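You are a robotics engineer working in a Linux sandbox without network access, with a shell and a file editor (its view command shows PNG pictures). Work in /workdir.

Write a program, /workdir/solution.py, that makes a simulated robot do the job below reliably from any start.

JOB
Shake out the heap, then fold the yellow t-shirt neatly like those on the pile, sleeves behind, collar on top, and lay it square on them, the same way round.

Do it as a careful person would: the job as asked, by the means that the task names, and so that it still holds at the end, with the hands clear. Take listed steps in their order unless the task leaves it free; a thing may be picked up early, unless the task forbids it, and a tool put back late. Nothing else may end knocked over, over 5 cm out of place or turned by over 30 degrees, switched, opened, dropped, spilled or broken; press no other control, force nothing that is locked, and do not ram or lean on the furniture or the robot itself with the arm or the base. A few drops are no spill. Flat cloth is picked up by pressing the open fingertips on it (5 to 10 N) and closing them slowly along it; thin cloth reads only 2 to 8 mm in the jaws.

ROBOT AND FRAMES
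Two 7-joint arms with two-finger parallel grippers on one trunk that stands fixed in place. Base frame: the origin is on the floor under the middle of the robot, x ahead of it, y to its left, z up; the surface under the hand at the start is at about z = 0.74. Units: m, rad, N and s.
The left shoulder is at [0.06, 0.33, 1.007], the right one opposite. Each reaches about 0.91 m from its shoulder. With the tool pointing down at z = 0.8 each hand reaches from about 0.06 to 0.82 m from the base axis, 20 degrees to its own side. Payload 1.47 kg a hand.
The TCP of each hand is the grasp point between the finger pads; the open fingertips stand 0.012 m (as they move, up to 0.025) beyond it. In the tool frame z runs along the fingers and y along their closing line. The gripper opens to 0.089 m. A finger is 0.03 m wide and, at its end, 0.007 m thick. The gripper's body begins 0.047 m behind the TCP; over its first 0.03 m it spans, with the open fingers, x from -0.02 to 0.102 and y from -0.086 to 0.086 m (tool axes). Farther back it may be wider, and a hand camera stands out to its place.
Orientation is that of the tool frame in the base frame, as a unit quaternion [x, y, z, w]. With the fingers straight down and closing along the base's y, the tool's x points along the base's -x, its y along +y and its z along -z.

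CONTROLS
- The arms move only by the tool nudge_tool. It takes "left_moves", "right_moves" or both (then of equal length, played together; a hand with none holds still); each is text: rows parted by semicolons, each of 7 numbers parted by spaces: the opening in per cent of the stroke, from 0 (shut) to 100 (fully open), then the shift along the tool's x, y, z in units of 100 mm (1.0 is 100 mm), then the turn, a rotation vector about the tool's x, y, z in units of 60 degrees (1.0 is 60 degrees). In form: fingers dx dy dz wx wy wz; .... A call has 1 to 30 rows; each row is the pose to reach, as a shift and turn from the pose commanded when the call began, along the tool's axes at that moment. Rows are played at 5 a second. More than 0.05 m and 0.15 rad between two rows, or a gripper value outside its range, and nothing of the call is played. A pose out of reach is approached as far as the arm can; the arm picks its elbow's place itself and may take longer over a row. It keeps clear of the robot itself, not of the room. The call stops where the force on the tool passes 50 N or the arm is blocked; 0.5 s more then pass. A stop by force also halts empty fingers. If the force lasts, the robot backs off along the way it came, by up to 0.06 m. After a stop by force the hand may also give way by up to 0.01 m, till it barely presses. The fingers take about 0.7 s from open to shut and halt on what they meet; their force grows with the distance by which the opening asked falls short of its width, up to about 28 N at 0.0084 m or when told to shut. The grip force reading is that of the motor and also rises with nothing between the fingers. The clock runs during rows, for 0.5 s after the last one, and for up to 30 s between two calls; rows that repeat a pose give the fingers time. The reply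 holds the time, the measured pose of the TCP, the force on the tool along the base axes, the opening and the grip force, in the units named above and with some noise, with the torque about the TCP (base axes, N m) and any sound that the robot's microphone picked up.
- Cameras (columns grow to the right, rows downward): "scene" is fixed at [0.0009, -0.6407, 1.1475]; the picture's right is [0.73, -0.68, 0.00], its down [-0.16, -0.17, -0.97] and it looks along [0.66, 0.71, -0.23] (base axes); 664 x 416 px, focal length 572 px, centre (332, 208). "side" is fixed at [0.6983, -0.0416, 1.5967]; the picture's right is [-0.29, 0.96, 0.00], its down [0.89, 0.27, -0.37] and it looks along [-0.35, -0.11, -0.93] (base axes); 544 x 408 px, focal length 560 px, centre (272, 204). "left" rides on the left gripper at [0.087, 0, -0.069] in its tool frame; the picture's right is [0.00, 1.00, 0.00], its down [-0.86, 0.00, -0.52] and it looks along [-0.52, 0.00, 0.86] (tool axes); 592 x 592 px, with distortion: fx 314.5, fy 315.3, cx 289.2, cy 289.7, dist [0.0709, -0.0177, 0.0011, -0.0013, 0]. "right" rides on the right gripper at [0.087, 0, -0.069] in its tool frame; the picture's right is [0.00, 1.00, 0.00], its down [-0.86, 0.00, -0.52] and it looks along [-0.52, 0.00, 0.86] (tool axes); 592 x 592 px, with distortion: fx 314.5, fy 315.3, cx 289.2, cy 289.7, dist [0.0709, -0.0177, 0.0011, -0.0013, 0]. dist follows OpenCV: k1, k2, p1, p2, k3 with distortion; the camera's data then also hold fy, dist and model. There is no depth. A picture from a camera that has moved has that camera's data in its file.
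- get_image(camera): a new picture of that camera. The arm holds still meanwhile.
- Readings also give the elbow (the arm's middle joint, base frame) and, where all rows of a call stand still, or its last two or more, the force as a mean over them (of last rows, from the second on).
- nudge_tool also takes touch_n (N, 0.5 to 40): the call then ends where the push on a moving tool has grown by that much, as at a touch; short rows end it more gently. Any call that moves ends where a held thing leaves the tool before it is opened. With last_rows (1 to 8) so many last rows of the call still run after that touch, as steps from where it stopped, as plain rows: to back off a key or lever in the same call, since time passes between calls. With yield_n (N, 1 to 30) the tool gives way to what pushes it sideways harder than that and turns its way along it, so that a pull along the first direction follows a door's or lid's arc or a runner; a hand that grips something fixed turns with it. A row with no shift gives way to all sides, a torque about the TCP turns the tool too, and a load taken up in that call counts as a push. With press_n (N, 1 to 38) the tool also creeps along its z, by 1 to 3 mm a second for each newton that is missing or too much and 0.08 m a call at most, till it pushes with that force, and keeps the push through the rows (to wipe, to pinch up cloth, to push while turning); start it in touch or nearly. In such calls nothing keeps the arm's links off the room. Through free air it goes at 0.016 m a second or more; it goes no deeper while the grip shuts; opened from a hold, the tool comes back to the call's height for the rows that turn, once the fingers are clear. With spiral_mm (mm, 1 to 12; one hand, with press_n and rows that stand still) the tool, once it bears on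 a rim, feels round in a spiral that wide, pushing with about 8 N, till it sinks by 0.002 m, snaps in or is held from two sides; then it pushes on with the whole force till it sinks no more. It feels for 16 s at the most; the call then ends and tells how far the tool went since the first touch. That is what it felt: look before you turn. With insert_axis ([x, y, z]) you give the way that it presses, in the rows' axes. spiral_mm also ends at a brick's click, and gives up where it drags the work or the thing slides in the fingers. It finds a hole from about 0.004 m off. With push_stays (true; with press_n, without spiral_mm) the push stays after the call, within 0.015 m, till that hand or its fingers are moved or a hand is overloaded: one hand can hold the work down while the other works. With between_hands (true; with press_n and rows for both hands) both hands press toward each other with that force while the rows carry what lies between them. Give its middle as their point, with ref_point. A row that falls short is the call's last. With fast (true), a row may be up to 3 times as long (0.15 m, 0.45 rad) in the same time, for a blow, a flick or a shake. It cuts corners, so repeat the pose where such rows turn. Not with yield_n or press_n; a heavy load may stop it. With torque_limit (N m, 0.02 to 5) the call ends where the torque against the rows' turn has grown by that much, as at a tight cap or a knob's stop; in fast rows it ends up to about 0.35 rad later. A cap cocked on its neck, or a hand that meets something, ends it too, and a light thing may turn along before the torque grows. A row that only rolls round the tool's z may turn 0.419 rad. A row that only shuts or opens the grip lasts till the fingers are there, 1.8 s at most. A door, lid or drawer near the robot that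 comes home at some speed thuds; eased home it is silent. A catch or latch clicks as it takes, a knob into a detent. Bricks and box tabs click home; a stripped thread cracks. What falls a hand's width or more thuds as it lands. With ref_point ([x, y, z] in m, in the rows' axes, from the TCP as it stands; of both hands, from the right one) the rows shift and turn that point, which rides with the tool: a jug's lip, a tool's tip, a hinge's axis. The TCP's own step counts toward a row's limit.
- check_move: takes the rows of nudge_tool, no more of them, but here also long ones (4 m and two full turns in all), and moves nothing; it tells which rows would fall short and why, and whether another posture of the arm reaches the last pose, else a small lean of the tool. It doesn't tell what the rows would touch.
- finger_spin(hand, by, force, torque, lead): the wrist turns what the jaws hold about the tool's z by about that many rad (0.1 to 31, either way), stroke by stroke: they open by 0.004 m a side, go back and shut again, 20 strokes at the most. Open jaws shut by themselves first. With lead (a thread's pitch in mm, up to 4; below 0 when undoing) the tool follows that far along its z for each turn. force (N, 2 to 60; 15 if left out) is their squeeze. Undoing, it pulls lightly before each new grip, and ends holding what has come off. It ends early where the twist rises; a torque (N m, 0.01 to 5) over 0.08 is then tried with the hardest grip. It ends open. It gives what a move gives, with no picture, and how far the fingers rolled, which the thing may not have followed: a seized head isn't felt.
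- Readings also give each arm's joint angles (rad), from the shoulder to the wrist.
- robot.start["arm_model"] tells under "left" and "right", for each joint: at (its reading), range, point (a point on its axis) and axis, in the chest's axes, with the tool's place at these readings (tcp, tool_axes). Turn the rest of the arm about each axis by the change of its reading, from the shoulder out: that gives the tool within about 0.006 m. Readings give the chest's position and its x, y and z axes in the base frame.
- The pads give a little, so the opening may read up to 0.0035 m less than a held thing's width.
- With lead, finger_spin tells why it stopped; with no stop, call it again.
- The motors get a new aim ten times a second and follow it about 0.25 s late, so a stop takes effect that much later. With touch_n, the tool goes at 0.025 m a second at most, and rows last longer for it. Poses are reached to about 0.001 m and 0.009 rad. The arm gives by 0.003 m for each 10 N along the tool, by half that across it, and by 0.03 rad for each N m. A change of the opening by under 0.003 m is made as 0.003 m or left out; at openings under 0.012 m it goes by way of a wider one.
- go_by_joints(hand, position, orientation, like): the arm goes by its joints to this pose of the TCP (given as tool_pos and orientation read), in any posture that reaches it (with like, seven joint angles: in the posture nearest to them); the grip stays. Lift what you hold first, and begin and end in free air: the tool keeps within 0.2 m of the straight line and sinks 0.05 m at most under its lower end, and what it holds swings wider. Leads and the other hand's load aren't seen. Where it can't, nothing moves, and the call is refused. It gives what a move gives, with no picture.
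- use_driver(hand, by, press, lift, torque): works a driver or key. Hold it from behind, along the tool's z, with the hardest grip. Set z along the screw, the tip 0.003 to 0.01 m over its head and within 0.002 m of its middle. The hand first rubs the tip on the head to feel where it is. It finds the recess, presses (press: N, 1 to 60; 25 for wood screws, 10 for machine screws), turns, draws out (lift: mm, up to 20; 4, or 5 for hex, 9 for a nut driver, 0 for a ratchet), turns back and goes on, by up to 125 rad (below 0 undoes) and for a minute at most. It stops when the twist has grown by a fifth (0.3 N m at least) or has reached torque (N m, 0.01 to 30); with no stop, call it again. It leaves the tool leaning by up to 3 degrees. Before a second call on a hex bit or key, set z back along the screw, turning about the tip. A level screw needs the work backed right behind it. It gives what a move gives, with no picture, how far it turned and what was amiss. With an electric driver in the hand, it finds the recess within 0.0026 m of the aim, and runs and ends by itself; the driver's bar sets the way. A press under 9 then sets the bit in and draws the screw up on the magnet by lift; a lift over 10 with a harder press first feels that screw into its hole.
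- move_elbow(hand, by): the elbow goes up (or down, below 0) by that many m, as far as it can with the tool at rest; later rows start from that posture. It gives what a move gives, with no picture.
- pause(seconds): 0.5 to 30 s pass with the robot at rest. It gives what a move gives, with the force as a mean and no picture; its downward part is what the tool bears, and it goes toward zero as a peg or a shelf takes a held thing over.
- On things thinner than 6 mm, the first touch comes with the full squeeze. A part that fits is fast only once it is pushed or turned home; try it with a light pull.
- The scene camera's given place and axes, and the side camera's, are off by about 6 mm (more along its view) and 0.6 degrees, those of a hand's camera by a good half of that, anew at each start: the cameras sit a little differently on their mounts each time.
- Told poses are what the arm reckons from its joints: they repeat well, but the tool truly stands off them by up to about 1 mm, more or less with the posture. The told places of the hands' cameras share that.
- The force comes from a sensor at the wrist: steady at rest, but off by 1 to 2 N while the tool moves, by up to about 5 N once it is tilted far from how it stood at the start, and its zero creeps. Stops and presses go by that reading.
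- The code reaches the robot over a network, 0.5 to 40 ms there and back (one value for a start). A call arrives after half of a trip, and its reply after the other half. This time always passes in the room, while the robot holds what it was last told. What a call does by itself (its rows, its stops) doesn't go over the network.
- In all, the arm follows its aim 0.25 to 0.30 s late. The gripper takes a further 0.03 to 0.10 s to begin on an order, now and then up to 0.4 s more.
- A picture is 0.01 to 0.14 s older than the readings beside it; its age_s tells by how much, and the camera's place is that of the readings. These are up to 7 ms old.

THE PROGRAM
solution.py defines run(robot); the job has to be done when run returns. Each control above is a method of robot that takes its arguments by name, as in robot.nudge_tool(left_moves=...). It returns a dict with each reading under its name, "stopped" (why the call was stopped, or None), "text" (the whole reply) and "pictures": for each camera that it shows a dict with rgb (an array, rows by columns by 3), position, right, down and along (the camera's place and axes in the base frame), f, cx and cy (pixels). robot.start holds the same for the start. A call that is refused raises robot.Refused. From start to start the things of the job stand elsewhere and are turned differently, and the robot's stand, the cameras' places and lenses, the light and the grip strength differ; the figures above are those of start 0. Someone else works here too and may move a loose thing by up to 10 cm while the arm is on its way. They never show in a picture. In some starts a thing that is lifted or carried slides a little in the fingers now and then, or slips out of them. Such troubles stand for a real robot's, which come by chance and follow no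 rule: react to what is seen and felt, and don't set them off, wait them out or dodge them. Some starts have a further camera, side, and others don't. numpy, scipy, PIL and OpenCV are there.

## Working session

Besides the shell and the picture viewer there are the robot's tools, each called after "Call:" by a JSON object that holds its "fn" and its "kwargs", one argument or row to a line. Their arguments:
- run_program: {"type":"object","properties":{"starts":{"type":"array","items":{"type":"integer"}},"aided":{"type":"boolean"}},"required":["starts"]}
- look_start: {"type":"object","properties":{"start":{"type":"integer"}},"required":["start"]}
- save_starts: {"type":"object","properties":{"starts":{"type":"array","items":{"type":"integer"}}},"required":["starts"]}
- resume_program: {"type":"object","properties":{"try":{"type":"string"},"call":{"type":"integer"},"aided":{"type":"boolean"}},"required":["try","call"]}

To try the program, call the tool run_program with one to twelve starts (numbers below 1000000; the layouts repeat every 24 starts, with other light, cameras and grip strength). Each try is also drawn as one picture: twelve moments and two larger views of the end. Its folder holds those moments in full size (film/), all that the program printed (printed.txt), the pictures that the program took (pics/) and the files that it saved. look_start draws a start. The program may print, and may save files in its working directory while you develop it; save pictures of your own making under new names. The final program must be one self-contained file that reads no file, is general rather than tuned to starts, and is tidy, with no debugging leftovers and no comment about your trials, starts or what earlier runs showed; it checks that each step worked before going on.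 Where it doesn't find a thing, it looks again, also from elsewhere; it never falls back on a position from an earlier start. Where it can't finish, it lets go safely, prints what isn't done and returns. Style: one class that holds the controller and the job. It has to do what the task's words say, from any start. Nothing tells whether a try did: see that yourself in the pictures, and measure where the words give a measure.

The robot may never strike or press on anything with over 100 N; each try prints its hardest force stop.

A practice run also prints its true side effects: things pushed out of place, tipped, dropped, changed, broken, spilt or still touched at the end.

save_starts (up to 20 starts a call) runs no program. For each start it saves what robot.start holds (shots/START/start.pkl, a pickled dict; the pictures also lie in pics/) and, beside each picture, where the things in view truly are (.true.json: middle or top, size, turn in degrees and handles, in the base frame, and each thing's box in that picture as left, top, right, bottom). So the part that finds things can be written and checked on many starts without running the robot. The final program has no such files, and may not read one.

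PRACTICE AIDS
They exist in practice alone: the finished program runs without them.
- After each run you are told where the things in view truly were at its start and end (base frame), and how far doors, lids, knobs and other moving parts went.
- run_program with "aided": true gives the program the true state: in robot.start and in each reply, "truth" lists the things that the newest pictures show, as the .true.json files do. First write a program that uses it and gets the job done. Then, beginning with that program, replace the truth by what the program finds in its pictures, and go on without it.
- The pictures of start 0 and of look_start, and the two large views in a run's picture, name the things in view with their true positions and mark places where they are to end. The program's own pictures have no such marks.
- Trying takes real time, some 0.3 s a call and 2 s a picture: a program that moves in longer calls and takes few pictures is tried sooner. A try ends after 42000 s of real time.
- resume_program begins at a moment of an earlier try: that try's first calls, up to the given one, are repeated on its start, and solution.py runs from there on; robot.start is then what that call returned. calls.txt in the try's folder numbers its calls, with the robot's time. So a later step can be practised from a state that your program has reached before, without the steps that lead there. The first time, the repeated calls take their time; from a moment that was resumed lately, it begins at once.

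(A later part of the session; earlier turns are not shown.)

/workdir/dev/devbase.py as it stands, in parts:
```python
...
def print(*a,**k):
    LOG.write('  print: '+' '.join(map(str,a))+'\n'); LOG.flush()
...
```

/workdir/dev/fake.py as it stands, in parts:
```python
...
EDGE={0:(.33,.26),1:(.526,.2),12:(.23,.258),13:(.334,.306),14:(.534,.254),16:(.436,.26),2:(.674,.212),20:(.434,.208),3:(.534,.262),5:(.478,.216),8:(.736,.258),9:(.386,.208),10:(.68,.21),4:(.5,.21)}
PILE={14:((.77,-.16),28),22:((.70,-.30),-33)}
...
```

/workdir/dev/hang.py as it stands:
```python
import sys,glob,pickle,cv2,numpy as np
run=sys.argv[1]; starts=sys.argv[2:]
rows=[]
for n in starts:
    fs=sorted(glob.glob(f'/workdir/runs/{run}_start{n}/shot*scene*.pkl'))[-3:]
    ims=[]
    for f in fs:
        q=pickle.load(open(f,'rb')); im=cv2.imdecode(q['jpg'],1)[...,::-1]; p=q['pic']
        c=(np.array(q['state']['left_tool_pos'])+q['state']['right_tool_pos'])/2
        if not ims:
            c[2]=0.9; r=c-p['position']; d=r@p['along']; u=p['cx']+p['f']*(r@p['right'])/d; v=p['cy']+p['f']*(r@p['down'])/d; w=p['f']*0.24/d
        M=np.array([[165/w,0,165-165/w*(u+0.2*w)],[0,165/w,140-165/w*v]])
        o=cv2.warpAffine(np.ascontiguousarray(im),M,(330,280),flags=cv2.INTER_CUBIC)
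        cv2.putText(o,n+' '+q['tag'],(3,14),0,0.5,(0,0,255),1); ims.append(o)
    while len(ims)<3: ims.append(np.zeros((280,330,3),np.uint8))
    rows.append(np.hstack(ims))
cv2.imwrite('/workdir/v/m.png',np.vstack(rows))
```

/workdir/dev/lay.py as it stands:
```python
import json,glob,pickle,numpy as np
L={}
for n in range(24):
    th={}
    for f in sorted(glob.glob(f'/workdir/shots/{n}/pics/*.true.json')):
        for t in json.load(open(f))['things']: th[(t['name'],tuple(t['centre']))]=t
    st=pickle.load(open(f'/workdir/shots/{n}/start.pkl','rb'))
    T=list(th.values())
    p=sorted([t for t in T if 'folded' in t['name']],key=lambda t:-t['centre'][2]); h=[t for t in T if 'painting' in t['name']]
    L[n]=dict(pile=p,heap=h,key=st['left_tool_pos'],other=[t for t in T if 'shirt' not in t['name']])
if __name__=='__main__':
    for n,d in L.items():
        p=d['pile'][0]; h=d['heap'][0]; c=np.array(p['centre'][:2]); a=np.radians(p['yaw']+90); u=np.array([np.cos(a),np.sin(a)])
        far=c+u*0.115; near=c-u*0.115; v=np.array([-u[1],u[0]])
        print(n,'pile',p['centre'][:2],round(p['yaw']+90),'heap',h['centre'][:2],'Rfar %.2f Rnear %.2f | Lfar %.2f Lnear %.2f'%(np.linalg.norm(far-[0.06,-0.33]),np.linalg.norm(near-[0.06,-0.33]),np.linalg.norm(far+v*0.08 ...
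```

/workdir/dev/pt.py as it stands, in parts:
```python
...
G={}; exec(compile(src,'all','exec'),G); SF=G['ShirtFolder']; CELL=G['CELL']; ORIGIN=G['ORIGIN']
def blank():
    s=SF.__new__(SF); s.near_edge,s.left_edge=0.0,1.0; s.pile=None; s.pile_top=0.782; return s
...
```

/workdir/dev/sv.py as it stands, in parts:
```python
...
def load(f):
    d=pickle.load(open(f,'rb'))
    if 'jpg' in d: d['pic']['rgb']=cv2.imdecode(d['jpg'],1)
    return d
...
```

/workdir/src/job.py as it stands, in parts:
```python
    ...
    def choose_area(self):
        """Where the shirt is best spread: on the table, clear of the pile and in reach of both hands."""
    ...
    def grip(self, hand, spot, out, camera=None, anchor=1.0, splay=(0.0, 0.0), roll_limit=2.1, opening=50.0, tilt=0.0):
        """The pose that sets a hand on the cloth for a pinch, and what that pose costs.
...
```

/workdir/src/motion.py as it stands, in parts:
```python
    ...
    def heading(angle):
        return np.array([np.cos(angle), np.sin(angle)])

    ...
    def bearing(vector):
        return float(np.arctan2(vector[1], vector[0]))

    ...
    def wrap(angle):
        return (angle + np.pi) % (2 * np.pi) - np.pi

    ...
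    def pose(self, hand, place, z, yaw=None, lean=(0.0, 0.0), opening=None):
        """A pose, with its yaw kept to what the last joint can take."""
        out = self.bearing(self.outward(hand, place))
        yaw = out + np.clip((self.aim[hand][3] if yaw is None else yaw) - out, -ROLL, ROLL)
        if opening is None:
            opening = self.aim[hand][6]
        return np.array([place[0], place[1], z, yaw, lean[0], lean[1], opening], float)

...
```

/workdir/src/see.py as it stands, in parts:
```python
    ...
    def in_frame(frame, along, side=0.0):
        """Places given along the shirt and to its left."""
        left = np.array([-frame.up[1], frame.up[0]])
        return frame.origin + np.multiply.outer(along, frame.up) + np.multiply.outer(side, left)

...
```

View /workdir/v/m.png

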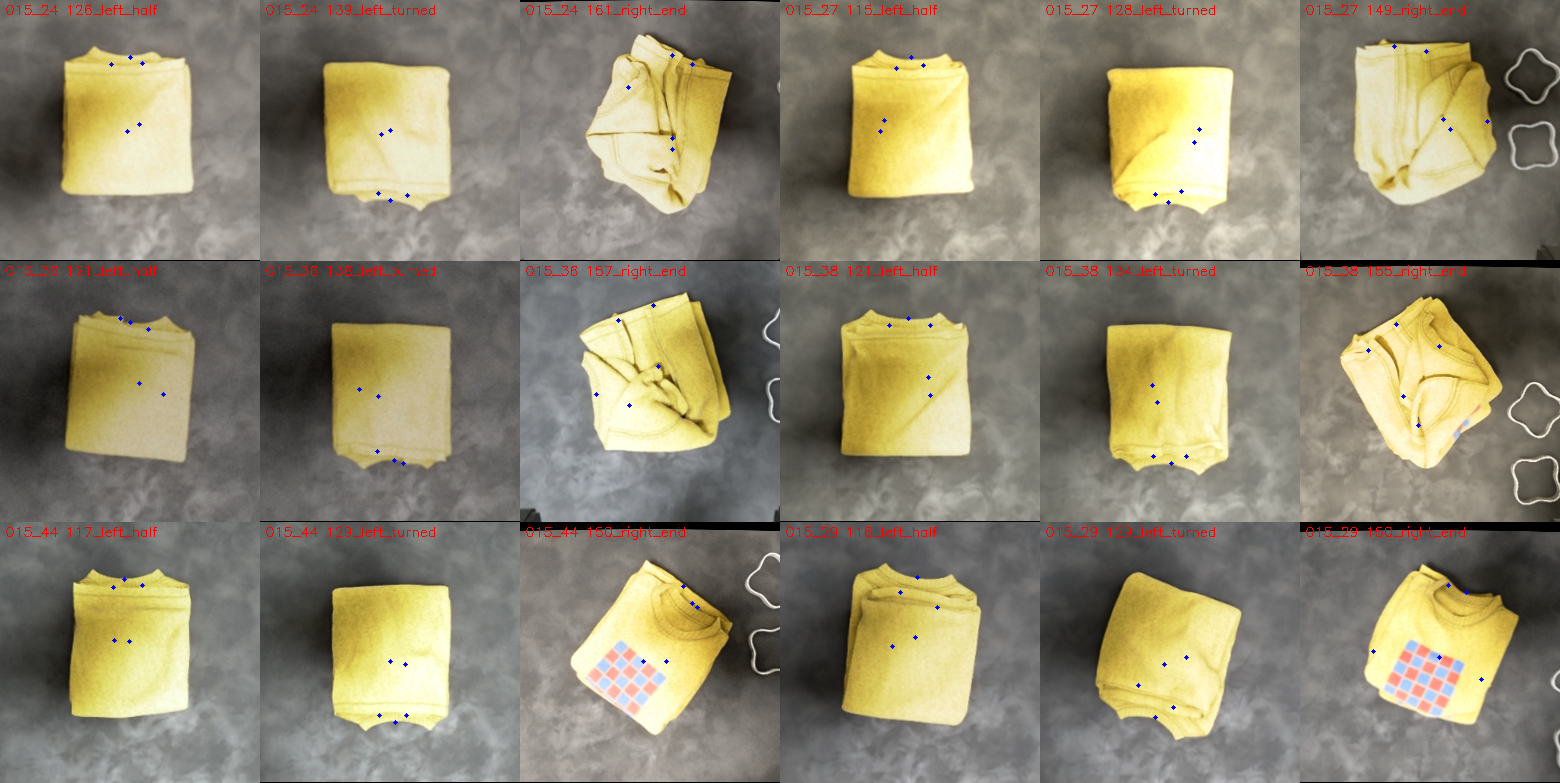

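```bash
cd /workdir; for n in 24 44; do echo == $n; awk '/pic right pile/{f=1} f' runs/015_start$n/log.txt | cut -c1-250 | head -18; done
```

```text
== 24
[143 253.4|2753]   pic right pile [0.559 0.090 0.744 0.555 0.046 0.744 0.649 0.086 0.765 0.655 0.072 0.751] [0.548 0.073 0.742] 0.26 0.78 [0.564 0.159 0.555 -0.021 0.743 -0.017 0.750 0.166] [0.646 -0.321 0.771 -99.000] [0.656 -0.324 0.750 -101.000]
  print: namespace(centre=array([ 0.64520149, -0.32315211]), up=array([ 0.98669203, -0.16260023]), width=np.float64(0.183), length=np.float64(0.21960000000000002), mark=array([ 0.58748001, -0.31364   ]))
  print: ends [np.float64(0.203), np.float64(0.222)] 0.228
[144 255.7|2758]   . go_by 1 {'hand': 'left', 'like': '[0.284 0.300 0.000 1.800 0.000 1.100 -1.396]'} L[0.559 0.142 0.896] F[-0.7, -0.3, 0.3] g0.0889/0 q(0.4 0.2 -0.1 2.2 0.3 0.6 -1.6)
[145 255.7|2758]   >> refused go_by_joints right it found no way there; nothing moved
[146 258.1|2763]   . nudge 5 {'fast': True} L[0.559 0.144 0.897] F[-0.3, -0.4, 0.3] g0.0522/0 q(0.4 0.1 -0.1 2.1 0.3 0.6 -1.6) R[0.544 0.008 0.897] F[0.1, -0.4, 0.2] g0.0522/0 q(0.4 0.3 0.3 1.9 -0.2 0.7 2.4)
[147 260.1|2786]   . nudge 3  L[0.559 0.143 0.785] F[-0.6, 0.2, -0.2] g0.0522/0 q(0.4 0.4 -0.0 2.2 0.5 0.4 -1.7) R[0.543 0.009 0.783] F[0.4, -1.1, 0.4] g0.0522/0 q(0.5 0.5 0.2 1.9 -0.3 0.5 2.5)
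[148 261.5|2815]   . nudge 4 {'press_n': 7} L[0.561 0.142 0.774] F[0.5, 2.6, -0.2] g0.0522/0 q(0.4 0.4 -0.0 2.2 0.5 0.3 -1.8) R[0.546 0.010 0.771] F[-0.6, -3.3, 0.7] g0.0522/0 q(0.5 0.6 0.2 1.9 -0.3 0.4 2.5)
[149 262.8|2857]   . nudge 4 {'press_n': 7} L[0.563 0.141 0.771] F[-0.7, 3.5, 3.7] g0.0522/0 q(0.3 0.4 0.0 2.2 0.5 0.3 -1.8) R[0.548 0.009 0.770] F[-3.3, -6.2, 6.4] g0.0525/2 q(0.5 0.6 0.2 1.9 -0.3 0.4 2.5)
[150 264.2|2899]   . nudge 4 {'press_n': 7} L[0.563 0.141 0.771] F[-2.3, 5.4, 6.3] g0.0525/1 q(0.3 0.4 0.0 2.2 0.5 0.3 -1.8) R[0.548 0.009 0.770] F[-3.0, -6.0, 6.2] g0.0528/2 q(0.4 0.6 0.2 1.9 -0.3 0.4 2.5)
[151 267.5|3006]   . nudge 11 {'press_n': 7} L[0.586 0.139 0.773] F[-2.1, 4.0, 6.1] g0.0066/11 q(0.3 0.5 -0.0 2.1 0.5 0.4 -1.8) R[0.571 0.007 0.772] F[-2.7, -5.6, 6.8] g0.0046/28 q(0.4 0.6 0.2 1.9 -0.3 0.5 2.5)
[152 270.1|3097]   . nudge 10  L[0.695 0.123 1.032] F[-0.1, 1.7, 0.1] g0.0049/28 q(0.3 0.7 -0.1 0.8 0.2 1.5 -1.5) R[0.679 -0.004 1.030] F[0.8, -2.6, -0.9] g0.0038/28 q(0.3 0.8 0.2 0.8 -0.1 1.4 2.2)
[153 273.5|3200]   . nudge 14  L[0.535 -0.238 1.016] F[-0.3, -0.1, -0.4] g0.0049/28 q(0.8 0.8 -0.0 0.8 0.2 1.2 -0.9) R[0.515 -0.365 1.028] F[0.2, -0.4, 0.3] g0.0038/28 q(-0.2 -0.1 0.1 2.0 0.1 1.3 1.6)
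[154 273.5|3201]   pic scene hang [0.513 -0.277 1.000 0.511 -0.330 1.014 0.542 -0.305 0.882 0.530 -0.296 0.880] [0.498 -0.254 0.975] 0.14 1.02 [0.432 -0.235 0.516 -0.389 0.623 -0.223 0.478 -0.219]
[155 277.2|3331]   . nudge 15  L[0.708 -0.256 0.822] F[-0.7, -0.4, 0.6] g0.0046/27 q(0.7 1.4 0.2 0.8 0.3 0.1 -1.4) R[0.697 -0.398 0.844] F[0.1, -0.1, 0.0] g0.0038/28 q(-0.2 0.7 0.0 1.4 0.1 1.0 1.6)
[156 277.2|3332]   pic scene hang [0.693 -0.298 0.818 0.692 -0.364 0.830 0.602 -0.335 0.803 0.619 -0.335 0.790] [0.696 -0.271 0.806] 0.22 0.851 [0.516 -0.353 0.696 -0.422 0.733 -0.255 0.609 -0.205]
[157 279.1|3387]   . nudge 4  L[0.722 -0.256 0.870] F[0.0, -0.1, -0.2] g0.0315/0 q(0.6 1.3 0.3 0.7 0.3 0.0 -1.5) R[0.716 -0.401 0.894] F[0.4, -0.5, 0.3] g0.0318/0 q(-0.2 0.7 0.0 1.2 0.1 1.2 1.6)
[158 282.4|3401]   . go_by 1 {'hand': 'left', 'like': '[-0.768 0.300 0.000 1.800 0.000 1.100 -0.368]'} L[0.360 0.620 1.104] F[-0.4, -0.2, -0.1] g0.0315/0 q(-0.7 -0.2 -0.0 1.9 -0.0 1.5 -0.4)
== 44
[133 238.4|2719]   pic right pile [0.550 0.108 0.744 0.550 0.067 0.744 0.632 0.092 0.766 0.627 0.068 0.755] [0.539 0.083 0.742] 0.25 0.782 [0.551 0.174 0.547 0.006 0.739 0.008 0.732 0.177] [0.544 -0.257 0.771 -123.000] [0.552 -0.255 0.750 -126.000]
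  print: namespace(centre=array([ 0.54219809, -0.25444726]), up=array([ 0.82773709, -0.56111613]), width=np.float64(0.1784), length=np.float64(0.21810000000000002), mark=array([ 0.4936927 , -0.22156586]))
  print: ends [np.float64(0.21400000000000002), np.float64(0.221)] 0.224
[134 241.7|2726]   . go_by 1 {'hand': 'left', 'like': '[0.317 0.300 0.000 1.800 0.000 1.100 1.822]'} L[0.541 0.160 0.895] F[-0.2, -0.1, -0.6] g0.0888/0 q(0.5 0.1 -0.1 2.2 0.1 0.6 1.8)
[135 241.7|2726]   >> refused go_by_joints right it found no way there; nothing moved
[136 243.9|2730]   . nudge 4 {'fast': True} L[0.541 0.160 0.895] F[-0.2, -0.3, -0.4] g0.0516/0 q(0.5 0.1 -0.1 2.2 0.1 0.6 1.8) R[0.533 0.024 0.897] F[0.3, 0.1, 0.0] g0.0512/0 q(0.5 0.3 0.2 2.0 -0.0 0.6 -0.8)
[137 245.8|2755]   . nudge 3  L[0.540 0.160 0.784] F[-0.3, 0.7, -0.6] g0.0516/0 q(0.5 0.3 -0.2 2.3 0.3 0.3 1.6) R[0.532 0.026 0.784] F[0.4, -1.1, 0.3] g0.0512/0 q(0.5 0.5 0.1 2.0 -0.1 0.3 -0.8)
[138 247.2|2791]   . nudge 4 {'press_n': 7} L[0.543 0.159 0.773] F[-0.2, 3.1, 0.0] g0.0516/0 q(0.5 0.4 -0.1 2.3 0.3 0.3 1.6) R[0.534 0.028 0.773] F[0.2, -3.3, -0.2] g0.0512/0 q(0.5 0.6 0.1 2.0 -0.1 0.3 -0.8)
[139 248.6|2830]   . nudge 4 {'press_n': 7} L[0.545 0.160 0.770] F[-2.5, 4.6, 6.7] g0.0520/2 q(0.5 0.4 -0.1 2.3 0.3 0.3 1.6) R[0.535 0.028 0.770] F[-3.1, -7.1, 6.3] g0.0520/2 q(0.5 0.6 0.1 2.0 -0.1 0.3 -0.8)
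[140 251.4|2923]   . nudge 11 {'press_n': 7} L[0.568 0.158 0.772] F[-2.2, 4.6, 6.0] g0.0088/14 q(0.5 0.4 -0.1 2.2 0.3 0.3 1.5) R[0.559 0.028 0.772] F[-2.5, -5.0, 5.8] g0.0044/20 q(0.5 0.6 0.1 1.9 -0.1 0.3 -0.8)
[141 254.1|3001]   . nudge 10  L[0.680 0.147 1.037] F[-1.9, 4.9, -0.5] g0.0072/10 q(0.4 0.7 -0.2 0.9 0.2 1.6 1.7) R[0.672 0.017 1.036] F[1.8, -4.7, -0.7] g0.0040/28 q(0.4 0.8 0.3 0.7 -0.0 1.4 -1.0)
[142 257.5|3085]   . nudge 14  L[0.487 -0.138 1.026] F[2.7, 7.0, 1.9] g0.0068/8 q(0.8 0.6 -0.0 1.1 0.1 1.5 1.8) R[0.407 -0.243 1.032] F[-2.5, -7.1, -3.0] g0.0040/28 q(0.1 -0.5 0.1 2.4 0.2 1.2 -0.9)
[143 257.5|3086]   pic scene hang [0.453 -0.173 1.015 0.417 -0.204 1.004 0.454 -0.199 0.914 0.430 -0.213 0.923] [0.427 -0.183 1.014] 0.08 1.025 [0.388 -0.249 0.429 -0.278 0.526 -0.142 0.487 -0.115]
[144 261.1|3199]   . nudge 15  L[0.632 -0.236 0.822] F[-0.9, 1.4, 2.6] g0.0072/10 q(0.8 1.2 0.0 0.8 0.1 0.8 1.7) R[0.562 -0.351 0.835] F[0.1, -0.3, -0.2] g0.0040/28 q(-0.0 0.2 -0.0 2.2 0.3 0.7 -1.3)
[145 261.1|3201]   pic scene hang [0.603 -0.276 0.812 0.578 -0.314 0.810 0.521 -0.243 0.786 0.522 -0.279 0.794] [0.582 -0.292 0.812] 0.23 0.828 [0.417 -0.272 0.562 -0.369 0.656 -0.230 0.522 -0.132]
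[146 262.8|3253]   . nudge 4  L[0.647 -0.247 0.868] F[-0.2, 0.0, -0.4] g0.0320/0 q(0.8 1.1 0.0 0.7 0.1 0.8 1.6) R[0.579 -0.362 0.885] F[0.0, 0.0, -0.7] g0.0320/0 q(-0.1 0.2 -0.1 2.1 0.2 0.8 -1.2)
[147 265.8|3261]   . go_by 1 {'hand': 'left', 'like': '[-0.805 0.300 0.000 1.800 0.000 1.100 -0.405]'} L[0.359 0.642 1.105] F[-0.1, -0.1, -0.3] g0.0320/0 q(-0.8 -0.1 -0.0 1.8 0.0 1.5 -0.4)
[148 268.2|3264]   . go_by 1 {'hand': 'right', 'like': '[0.210 0.300 0.000 1.800 0.000 1.100 0.210]'} R[0.475 -0.254 1.113] F[0.0, -0.1, -0.1] g0.0320/0 q(0.2 -0.4 0.0 2.1 -0.1 1.2 0.2)
```

```bash
cd /workdir; python3 dev/hang.py 015 24 38 44; cat dev/sv.py; cat dev/fake.py
```

```text
import sys,glob,pickle; sys.path.insert(0,'/workdir/dev')
from vis import *; from mont import mont
def load(f):
    d=pickle.load(open(f,'rb'))
    if 'jpg' in d: d['pic']['rgb']=cv2.imdecode(d['jpg'],1)
    return d
def view(f,half=0.33,res=0.0011,z=0.745,c=None):
    d=load(f); t=[t for t in d.get('truth') or [] if 'painting' in t['name']]
    if c is None:
        if t: c=t[0]['centre']
        else:
            p=d['pic']; a=np.array(p['along'])-0.28*np.array(p['down']); c=np.array(p['position'])+a*(z-p['position'][2])/a[2]
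    o=ortho(d['pic'],z,(c[0]-half,c[0]+half),(c[1]-half,c[1]+half),res)[:,:,::-1].copy()
    if t:
        for i,p in enumerate(t[0]['own_corners']+[t[0]['neck']]):
            cv2.circle(o,(int((c[1]+half-p[1])/res),int((c[0]+half-p[0])/res)),2,(255,0,0),-1)
    cv2.putText(o,f.split('/')[-2].replace('start','')+' '+f.split('/')[-1][5:-4],(5,14),0,0.45,(0,0,255),1)
    return o
if __name__=='__main__':
    mont([view(f,float(sys.argv[3]),float(sys.argv[3])*2/int(sys.argv[2])) for f in sys.argv[4:]],'/workdir/v/m.png',int(sys.argv[1]),int(sys.argv[2]))
from mock import *
import cv2,os
from lay import L
EDGE={0:(.33,.26),1:(.526,.2),12:(.23,.258),13:(.334,.306),14:(.534,.254),16:(.436,.26),2:(.674,.212),20:(.434,.208),3:(.534,.262),5:(.478,.216),8:(.736,.258),9:(.386,.208),10:(.68,.21),4:(.5,.21)}
PILE={14:((.77,-.16),28),22:((.70,-.30),-33)}
HEAP=np.array([(0,.125),(.03,.075),(.06,.08),(.085,0),(.06,-.07),(.035,-.09),(0,-.125),(-.09,-.05),(-.07,.02),(-.075,.07)])
def sym(p): p=np.array(p,float); return np.r_[p,p[::-1]*[1,-1]]
SH={'lay1':sym([(0,.16),(.25,.16),(.31,.24),(.3,.14)]),'lay2':sym([(0,.16),(.27,.16),(.265,.2),(.32,.245),(.385,.14),(.44,.055),(.425,0)]),
    'side':sym([(0,.09),(.42,.09),(.44,.055),(.425,0)]),'half':sym([(.22,.09),(.42,.09),(.44,.055),(.425,0)])}
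SH['side1']=SH['side']
HF=sym([(0,.09),(.2,.12),(.27,.15),(.265,.2),(.32,.235),(.385,.14),(.44,.055),(.425,0)])
SH['hem-1']=np.r_[SH['lay2'][:7],HF[8:]]; SH['hem1']=HF; SH['side-1']=np.r_[HF[:8],SH['side'][4:]]
class Fake(Mock):
    def __init__(s,n):
        super().__init__(n); s.n=n; d=L[n]
        s.pc,a=PILE[n] if n in PILE else (d['pile'][0]['centre'][:2],d['pile'][0]['yaw']+90); s.pc=np.array(s.pc); s.pa=np.radians(a)
        s.le,s.ne=EDGE.get(n,(s.pc[1]+0.68,0.25)); s.state_fn=None
    def shirt(s):
        tag=s.dev.robot.tag
        if tag in('over','heap'):
            c=np.array(L[s.n]['heap'][0]['own_corners'])[2:,:2]; u=c[0]-c[1]; u/=np.linalg.norm(u); return c.mean(0)+[.01,0]+HEAP@np.array([[u[1],-u[0]],u])
        if tag in ('turned','pile'): return s.dev.in_frame(s.dev.goal,.33-SH['half'][:,0],SH['half'][:,1])
        if tag=='cal': tag='lay1'
        if tag in SH: return s.dev.in_frame(s.dev.area,SH[tag][:,0],SH[tag][:,1])
    def get_image(s,camera):
        if camera not in s.arm: return {'pictures':{camera:{'rgb':np.zeros((4,4,3),np.uint8)}}}
        x,R,_,_=s.arm[camera].fk(s.q[camera]); c,sn=np.cos(np.radians(31.2)),np.sin(np.radians(31.2))
        p=dict(position=x+R@[.087,0,-.069],right=R@[0,1.,0],down=R@[-c,0,-sn],along=R@[-sn,0,c],f=314.5,cx=289.2,cy=289.7)
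        def px(P,z):
            d=np.c_[P,np.full(len(P),z)]-p['position']; w=np.maximum(d@p['along'],.05); return np.int32(np.c_[p['cx']+p['f']*(d@p['right'])/w,p['cy']+p['f']*(d@p['down'])/w]*16)
        im=np.full((592,592,3),190,np.uint8); fill=lambda P,z,col:cv2.fillPoly(im,[px(np.array(P),z)],col,cv2.LINE_AA,4)
        fill([(s.ne,s.le),(1.1,s.le),(1.1,-.9),(s.ne,-.9)],.74,(100,100,100))
        sh=s.shirt()
        if sh is not None: fill(sh,.745,(235,220,110))
        M=np.array([[np.cos(s.pa),np.sin(s.pa)],[-np.sin(s.pa),np.cos(s.pa)]]); sq=np.array([(1,1),(1,-1),(-1,-1),(-1,1)])
        fill(s.pc+sq*[.11,.09]@M,.782,(235,220,110))
        for i in range(5):
            for j in range(5): fill(s.pc+(sq*.009+[-.056+(i-2)*.018,(j-2)*.018])@M,.782,(220,100,100) if (i+j)%2 else (120,140,220))
        p['rgb']=im; return {'pictures':{camera:p},'truth':None}
def trial(n):
    os.makedirs('/tmp/mock/%d'%n,exist_ok=True); os.chdir('/tmp/mock/%d'%n); os.system('rm -f log.txt *.pkl')
    g={}; exec(compile(open('/workdir/solution.py').read(),'/workdir/solution.py','exec'),g); m=Fake(n)
    init=g['Dev'].__init__
    def hook(self,r): init(self,r); m.dev=self
    g['Dev'].__init__=hook; g['run'](m); txt=open('log.txt').read()
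    a=getattr(m.dev,'area',None)
    return '%d t=%.0f calls=%d clear=%.3f %s area %s\n'%(n,m.t,m.calls,m.minclear,sorted(set(c for c,_ in m.note)),a and (a.origin.round(2),round(np.degrees(m.dev.bearing(a.up)))))+''.join(l[:200]+'\n' for l in txt.split('\n') if '>>' in l)+(txt[txt.index('Traceback'):][-600:] if 'Traceback' in txt else '')
if __name__=='__main__':
    from multiprocessing import Pool
    with Pool(2) as P:
        for r in P.imap(trial,[int(a) for a in sys.argv[1:]] or range(24)): print(r,end='')
```

View /workdir/v/m.png

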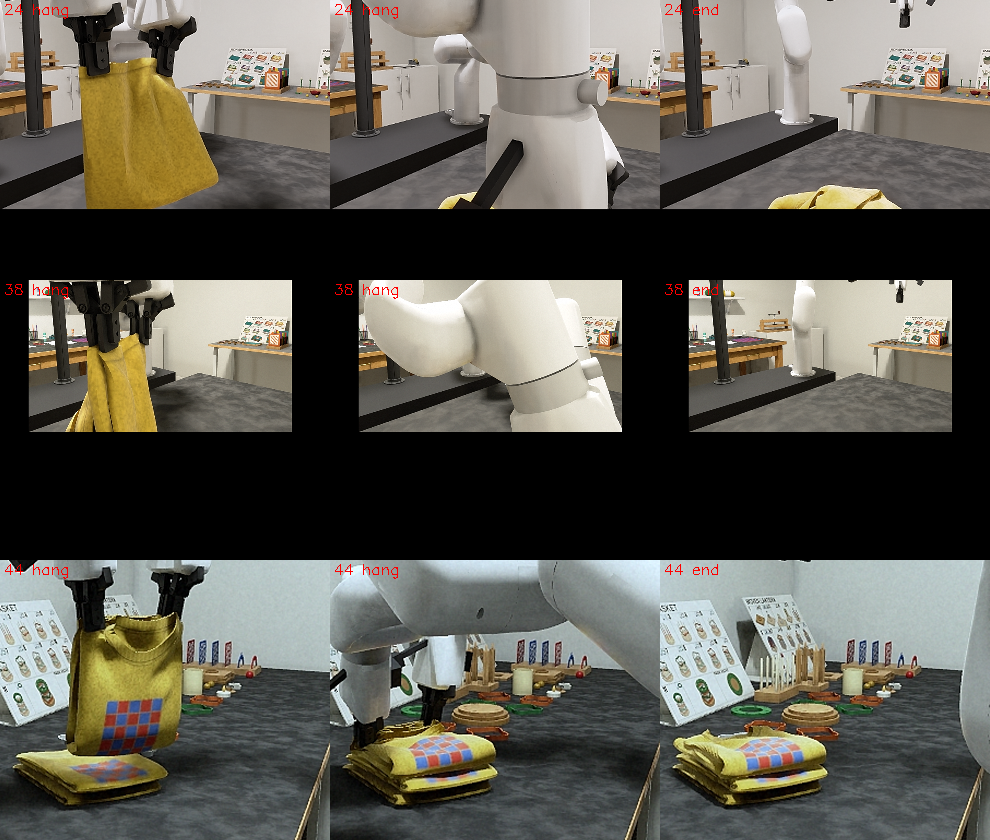

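```bash
cd /workdir/dev; cat mock.py | head -80; cat > q4.py <<'E'
from pt import *
from lay import L
from fake import EDGE,PILE
from types import SimpleNamespace as NS
SH=G['SHOULDER']
for n in range(24):
    d=L[n]; pc,a=PILE[n] if n in PILE else (d['pile'][0]['centre'][:2],d['pile'][0]['yaw']+90); pc=np.array(pc)
    s=blank(); s.left_edge,s.near_edge=EDGE.get(n,(pc[1]+0.68,0.25)); s.pile=NS(centre=pc,up=s.heading(np.radians(a)),width=.183,length=.22)
    s.aim={h:np.zeros(7) for h in('left','right')}
    s.area=A=s.choose_area()
    g={h:s.grip(h,s.in_frame(A,0.40,sg*0.07),A.up) for h,sg in(('left',1),('right',-1))}
    P=NS(origin=pc,up=s.pile.up)
    print(n,'edge %.2f %.2f'%(s.left_edge,s.near_edge),'pile',pc.round(2),a,'area',A.origin.round(2),round(np.degrees(s.bearing(A.up))),
      *['%s d%.2f cost%.2f turn%.2f lean%.2f'%(h[0],np.linalg.norm(q.spot-SH[h][:2]),q.cost,s.wrap(s.bearing(q.line)-s.bearing(A.up)),np.linalg.norm(q.pose[4:6])) for h,q in g.items()],
      'pileL %.2f %.2f'%tuple(np.linalg.norm(s.in_frame(P,al,0.07)-SH['left'][:2]) for al in(0.03,0.07)))
E
OMP_NUM_THREADS=1 timeout 550 python3 q4.py; python3 -c "
import pickle,glob
d=pickle.load(open(glob.glob('/workdir/shots/*/start.pkl')[0],'rb'))
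print([j['range'] for j in d['arm_model']['left']['joints']] if 'joints' in d['arm_model']['left'] else d['arm_model']['left'])"
```

```text
import numpy as np, pickle, json, glob, sys
from scipy.spatial.transform import Rotation as Rot
from kin import Arm
def segdist(a,b,c,d):
    t=np.linspace(0,1,12)[:,None]; return np.linalg.norm((a+(b-a)*t)[:,None]-(c+(d-c)*t)[None],axis=2).min()
class Mock:
    class Refused(Exception): pass
    def __init__(s,n,truth=None,pics=None):
        s.start=pickle.load(open(f'/workdir/shots/{n}/start.pkl','rb'))
        th={}
        for f in sorted(glob.glob(f'/workdir/shots/{n}/pics/*.true.json')):
            for t in json.load(open(f))['things']: th[(t['name'],tuple(t['centre']))]=t
        s.start['truth']=list(th.values()); s.truth=truth; s.pics=pics
        s.arm={h:Arm(h,s.start) for h in('left','right')}; s.q={h:s.arm[h].at.copy() for h in s.arm}
        s.t=0; s.gap={h:0.089 for h in s.arm}; s.nshot=0; s.minclear=9; s.calls=0; s.note=[]
    def state(s,text=''):
        d={'t':s.t,'stopped':None,'text':text or 't:','pictures':{}}
        for h,a in s.arm.items():
            x,R,P,A=a.fk(s.q[h]); d[h+'_tool_pos']=list(x); d[h+'_orientation']=list(Rot.from_matrix(R).as_quat())
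            d[h+'_force']=[0,0,20]; d[h+'_finger_gap']=max(s.gap[h],0.004); d[h+'_grip_force']=20*(s.gap[h]<0.003); d[h+'_joint angles']=list(s.q[h]); d[h+'_elbow']=list(P[3])
        return d
    def caps(s,h):
        x,R,P,A=s.arm[h].fk(s.q[h]); T=lambda v:x+R@np.array(v)
        return [(P[0]-[0,0,0.27],P[0],0.065),(P[0],P[3],0.06),(P[3],P[5],0.055),(P[5],P[6],0.05),(P[6],T([0,0,-0.08]),0.045),
                (T([0,-0.06,-0.05]),T([0,0.06,-0.05]),0.025),(T([0,0,-0.1]),T([0.087,0,-0.07]),0.02),(T([0,0,-0.05]),T([0,0,0.02]),0.018)]
    def nudge_tool(s,left_moves=None,right_moves=None,fast=False,**kw):
        s.calls+=1
        mv={h:np.array([[float(v) for v in r.split()] for r in m.split(';')]) for h,m in(('left',left_moves),('right',right_moves)) if m}
        n=len(next(iter(mv.values()))); assert n<=30 and all(len(m)==n for m in mv.values())
        k=3 if fast else 1; P0={h:s.arm[h].fk(s.q[h])[:2] for h in mv}
        for h,m in mv.items():
            assert m[:,0].min()>=0 and m[:,0].max()<=100
            d=np.linalg.norm(np.diff(np.r_[np.zeros((1,3)),m[:,1:4]*0.1],axis=0),axis=1)
            r=Rot.from_rotvec(np.r_[np.zeros((1,3)),m[:,4:]*np.pi/3]); a=(r[:-1].inv()*r[1:]).magnitude()
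            if d.max()>0.05*k or a.max()>0.15*k: raise s.Refused('step %.3f %.3f'%(d.max(),a.max()))
        for i in range(n):
            for h,m in mv.items():
                x,R=P0[h]; p=x+R@m[i,1:4]*0.1; Rr=R@Rot.from_rotvec(m[i,4:]*np.pi/3).as_matrix()
                q,e=s.arm[h].ik(p,Rr,s.q[h]); s.q[h]=q; s.gap[h]=m[i,0]*0.00089
                if e>0.004 or abs(q[6])>3.05:
                    return s.state('%s hand out of reach, short by: row %d e=%.3f q=%s p=%s'%(h,i,e,q.round(2),p.round(3)))
            c=min(segdist(a,b,c,d)-r1-r2 for a,b,r1 in s.caps('left') for c,d,r2 in s.caps('right'))
            if c<0.02: s.note.append((s.calls,round(c,3)))
            s.minclear=min(s.minclear,c)
            s.t+=0.2
        s.t+=0.5
        return s.state()
    def pause(s,seconds): s.t+=seconds; return s.state()
    def get_image(s,camera):
        s.nshot+=1
        return {'pictures':{camera:{}},'truth':s.truth(s) if s.truth else s.start['truth']}
    def go_by_joints(s,hand,position,orientation,like):
        s.calls+=1; q,e=s.arm[hand].ik(np.array(position),Rot.from_quat(orientation).as_matrix(),like,150)
        if e>0.004 or abs(q[6])>3.05: raise s.Refused('ik %.3f %s'%(e,q.round(2)))
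        s.q[hand]=q; s.t+=2.5; return s.state()
0 edge 0.33 0.26 pile [ 0.65 -0.32] -9.0 area [0.33 0.06] 0 l d0.70 cost0.24 turn0.00 lean0.12 r d0.74 cost0.90 turn-0.30 lean0.30 pileL 0.86 0.89
1 edge 0.53 0.20 pile [ 0.61 -0.13] -17.0 area [0.31 0.25] 0 l d0.65 cost0.00 turn0.00 lean0.00 r d0.82 cost1.71 turn-0.45 lean0.63 pileL 0.73 0.76
2 edge 0.67 0.21 pile [0.65 0.01] -24.0 area [0.32 0.45] -23 l d0.66 cost0.00 turn0.00 lean0.00 r d0.83 cost1.23 turn-0.15 lean0.54 pileL 0.70 0.74
3 edge 0.53 0.26 pile [ 0.66 -0.16] -3.0 area [0.33 0.23] 0 l d0.67 cost0.00 turn0.00 lean0.00 r d0.83 cost1.86 turn-0.60 lean0.63 pileL 0.76 0.79
4 edge 0.50 0.21 pile [ 0.5  -0.19] 1.0 area [0.32 0.17] 0 l d0.67 cost0.00 turn0.00 lean0.00 r d0.79 cost1.35 turn-0.45 lean0.45 pileL 0.65 0.68
5 edge 0.48 0.22 pile [ 0.71 -0.18] -17.0 area [0.31 0.2 ] -11 l d0.67 cost0.00 turn0.00 lean0.00 r d0.73 cost0.42 turn0.00 lean0.21 pileL 0.84 0.87
6 edge 0.50 0.25 pile [ 0.71 -0.18] -2.0 area [0.32 0.21] 0 l d0.66 cost0.00 turn0.00 lean0.00 r d0.81 cost1.59 turn-0.45 lean0.57 pileL 0.81 0.85
7 edge 0.41 0.25 pile [ 0.66 -0.28] -2.0 area [0.32 0.11] 0 l d0.68 cost0.00 turn0.00 lean0.00 r d0.76 cost1.02 turn-0.30 lean0.36 pileL 0.83 0.86
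8 edge 0.74 0.26 pile [0.54 0.06] 21.0 area [0.35 0.55] -20 l d0.70 cost0.18 turn0.00 lean0.09 r d0.93 cost9.00 turn1.50 lean0.72 pileL 0.52 0.55
9 edge 0.39 0.21 pile [ 0.56 -0.31] 15.0 area [0.32 0.11] 0 l d0.68 cost0.00 turn0.00 lean0.00 r d0.75 cost0.96 turn-0.30 lean0.33 pileL 0.76 0.78
10 edge 0.68 0.21 pile [0.6 0. ] -10.0 area [0.32 0.45] -11 l d0.67 cost0.00 turn0.00 lean0.00 r d0.90 cost9.00 turn1.50 lean0.72 pileL 0.64 0.68
11 edge 0.44 0.25 pile [ 0.59 -0.24] 17.0 area [0.32 0.18] -3 l d0.67 cost0.00 turn0.00 lean0.00 r d0.78 cost1.20 turn-0.30 lean0.45 pileL 0.73 0.75
12 edge 0.23 0.26 pile [ 0.64 -0.45] 17.0 area [ 0.33 -0.05] 0 l d0.74 cost0.81 turn0.15 lean0.33 r d0.70 cost0.24 turn0.00 lean0.12 pileL 0.92 0.93
13 edge 0.33 0.31 pile [ 0.59 -0.34] -15.0 area [0.36 0.02] 0 l d0.73 cost0.90 turn0.30 lean0.30 r d0.75 cost1.05 turn-0.45 lean0.30 pileL 0.84 0.88
14 edge 0.53 0.25 pile [ 0.77 -0.16] 28 area [0.32 0.18] 0 l d0.67 cost0.00 turn0.00 lean0.00 r d0.80 cost1.47 turn-0.45 lean0.51 pileL 0.82 0.84
15 edge 0.36 0.25 pile [ 0.66 -0.32] 1.0 area [0.32 0.07] 0 l d0.69 cost0.00 turn0.00 lean0.00 r d0.74 cost0.78 turn-0.30 lean0.24 pileL 0.85 0.88
16 edge 0.44 0.26 pile [ 0.58 -0.24] 18.0 area [0.37 0.15] 0 l d0.72 cost0.81 turn0.45 lean0.18 r d0.82 cost1.74 turn-0.60 lean0.57 pileL 0.72 0.74
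17 edge 0.39 0.25 pile [ 0.62 -0.29] -18.0 area [0.34 0.09] 0 l d0.70 cost0.30 turn0.00 lean0.15 r d0.77 cost1.17 turn-0.45 lean0.36 pileL 0.83 0.86
18 edge 0.47 0.25 pile [ 0.69 -0.22] 10.0 area [0.32 0.16] 0 l d0.67 cost0.00 turn0.00 lean0.00 r d0.78 cost1.29 turn-0.45 lean0.42 pileL 0.80 0.83
19 edge 0.49 0.25 pile [ 0.74 -0.19] -4.0 area [0.34 0.2 ] 0 l d0.68 cost0.00 turn0.00 lean0.00 r d0.82 cost1.71 turn-0.45 lean0.63 pileL 0.85 0.88
20 edge 0.43 0.21 pile [ 0.54 -0.26] -33.0 area [0.32 0.09] 0 l d0.68 cost0.00 turn0.00 lean0.00 r d0.75 cost0.90 turn-0.30 lean0.30 pileL 0.77 0.81
21 edge 0.41 0.25 pile [ 0.61 -0.27] -5.0 area [0.34 0.11] 0 l d0.70 cost0.18 turn0.00 lean0.09 r d0.77 cost1.23 turn-0.45 lean0.39 pileL 0.79 0.83
22 edge 0.38 0.25 pile [ 0.7 -0.3] -33 area [0.32 0.14] -6 l d0.68 cost0.00 turn0.00 lean0.00 r d0.74 cost0.75 turn-0.15 lean0.30 pileL 0.92 0.96
23 edge 0.36 0.25 pile [ 0.58 -0.32] -17.0 area [0.32 0.05] 0 l d0.69 cost0.06 turn0.00 lean0.03 r d0.73 cost0.69 turn-0.15 lean0.27 pileL 0.82 0.86
{'at': [1.40953, -0.91857, -0.71681, 2.12407, -0.55973, 1.76261, -2.33752], 'range': [[-3.05433, 3.05433], [-2.02458, 2.05949], [-3.05433, 3.05433], [-0.05236, 3.15905], [-3.05433, 3.05433], [-1.65806, 3.10669], [-3.05433, 3.05433]], 'point': [[0.06, 0.33, 0.0], [0.06, 0.33, 0.0], [0.0226, 0.5598, 0.1778], [0.0605, 0.5417, 0.2093], [0.3148, 0.3373, 0.3391], [0.3148, 0.3373, 0.3391], [0.3675, 0.2825, 0.2421]], 'axis': [[0.0, 0.0, -1.0], [0.987, 0.1606, 0.0], [0.1276, -0.7845, -0.6069], [0.6801, 0.5146, -0.5221], [-0.6813, 0.7067, -0.191], [0.7201, 0.6939, -0.0011], [0.0005, 0.0011, 1.0]], 'slides': [False, False, False, False, False, False, False], 'tcp': [0.3674, 0.2823, 0.0923], 'tool_axes': [[-1.0, -0.0002, 0.0005], [-0.0002, 1.0, -0.0011], [-0.0005, -0.0011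, -1.0]]}
```

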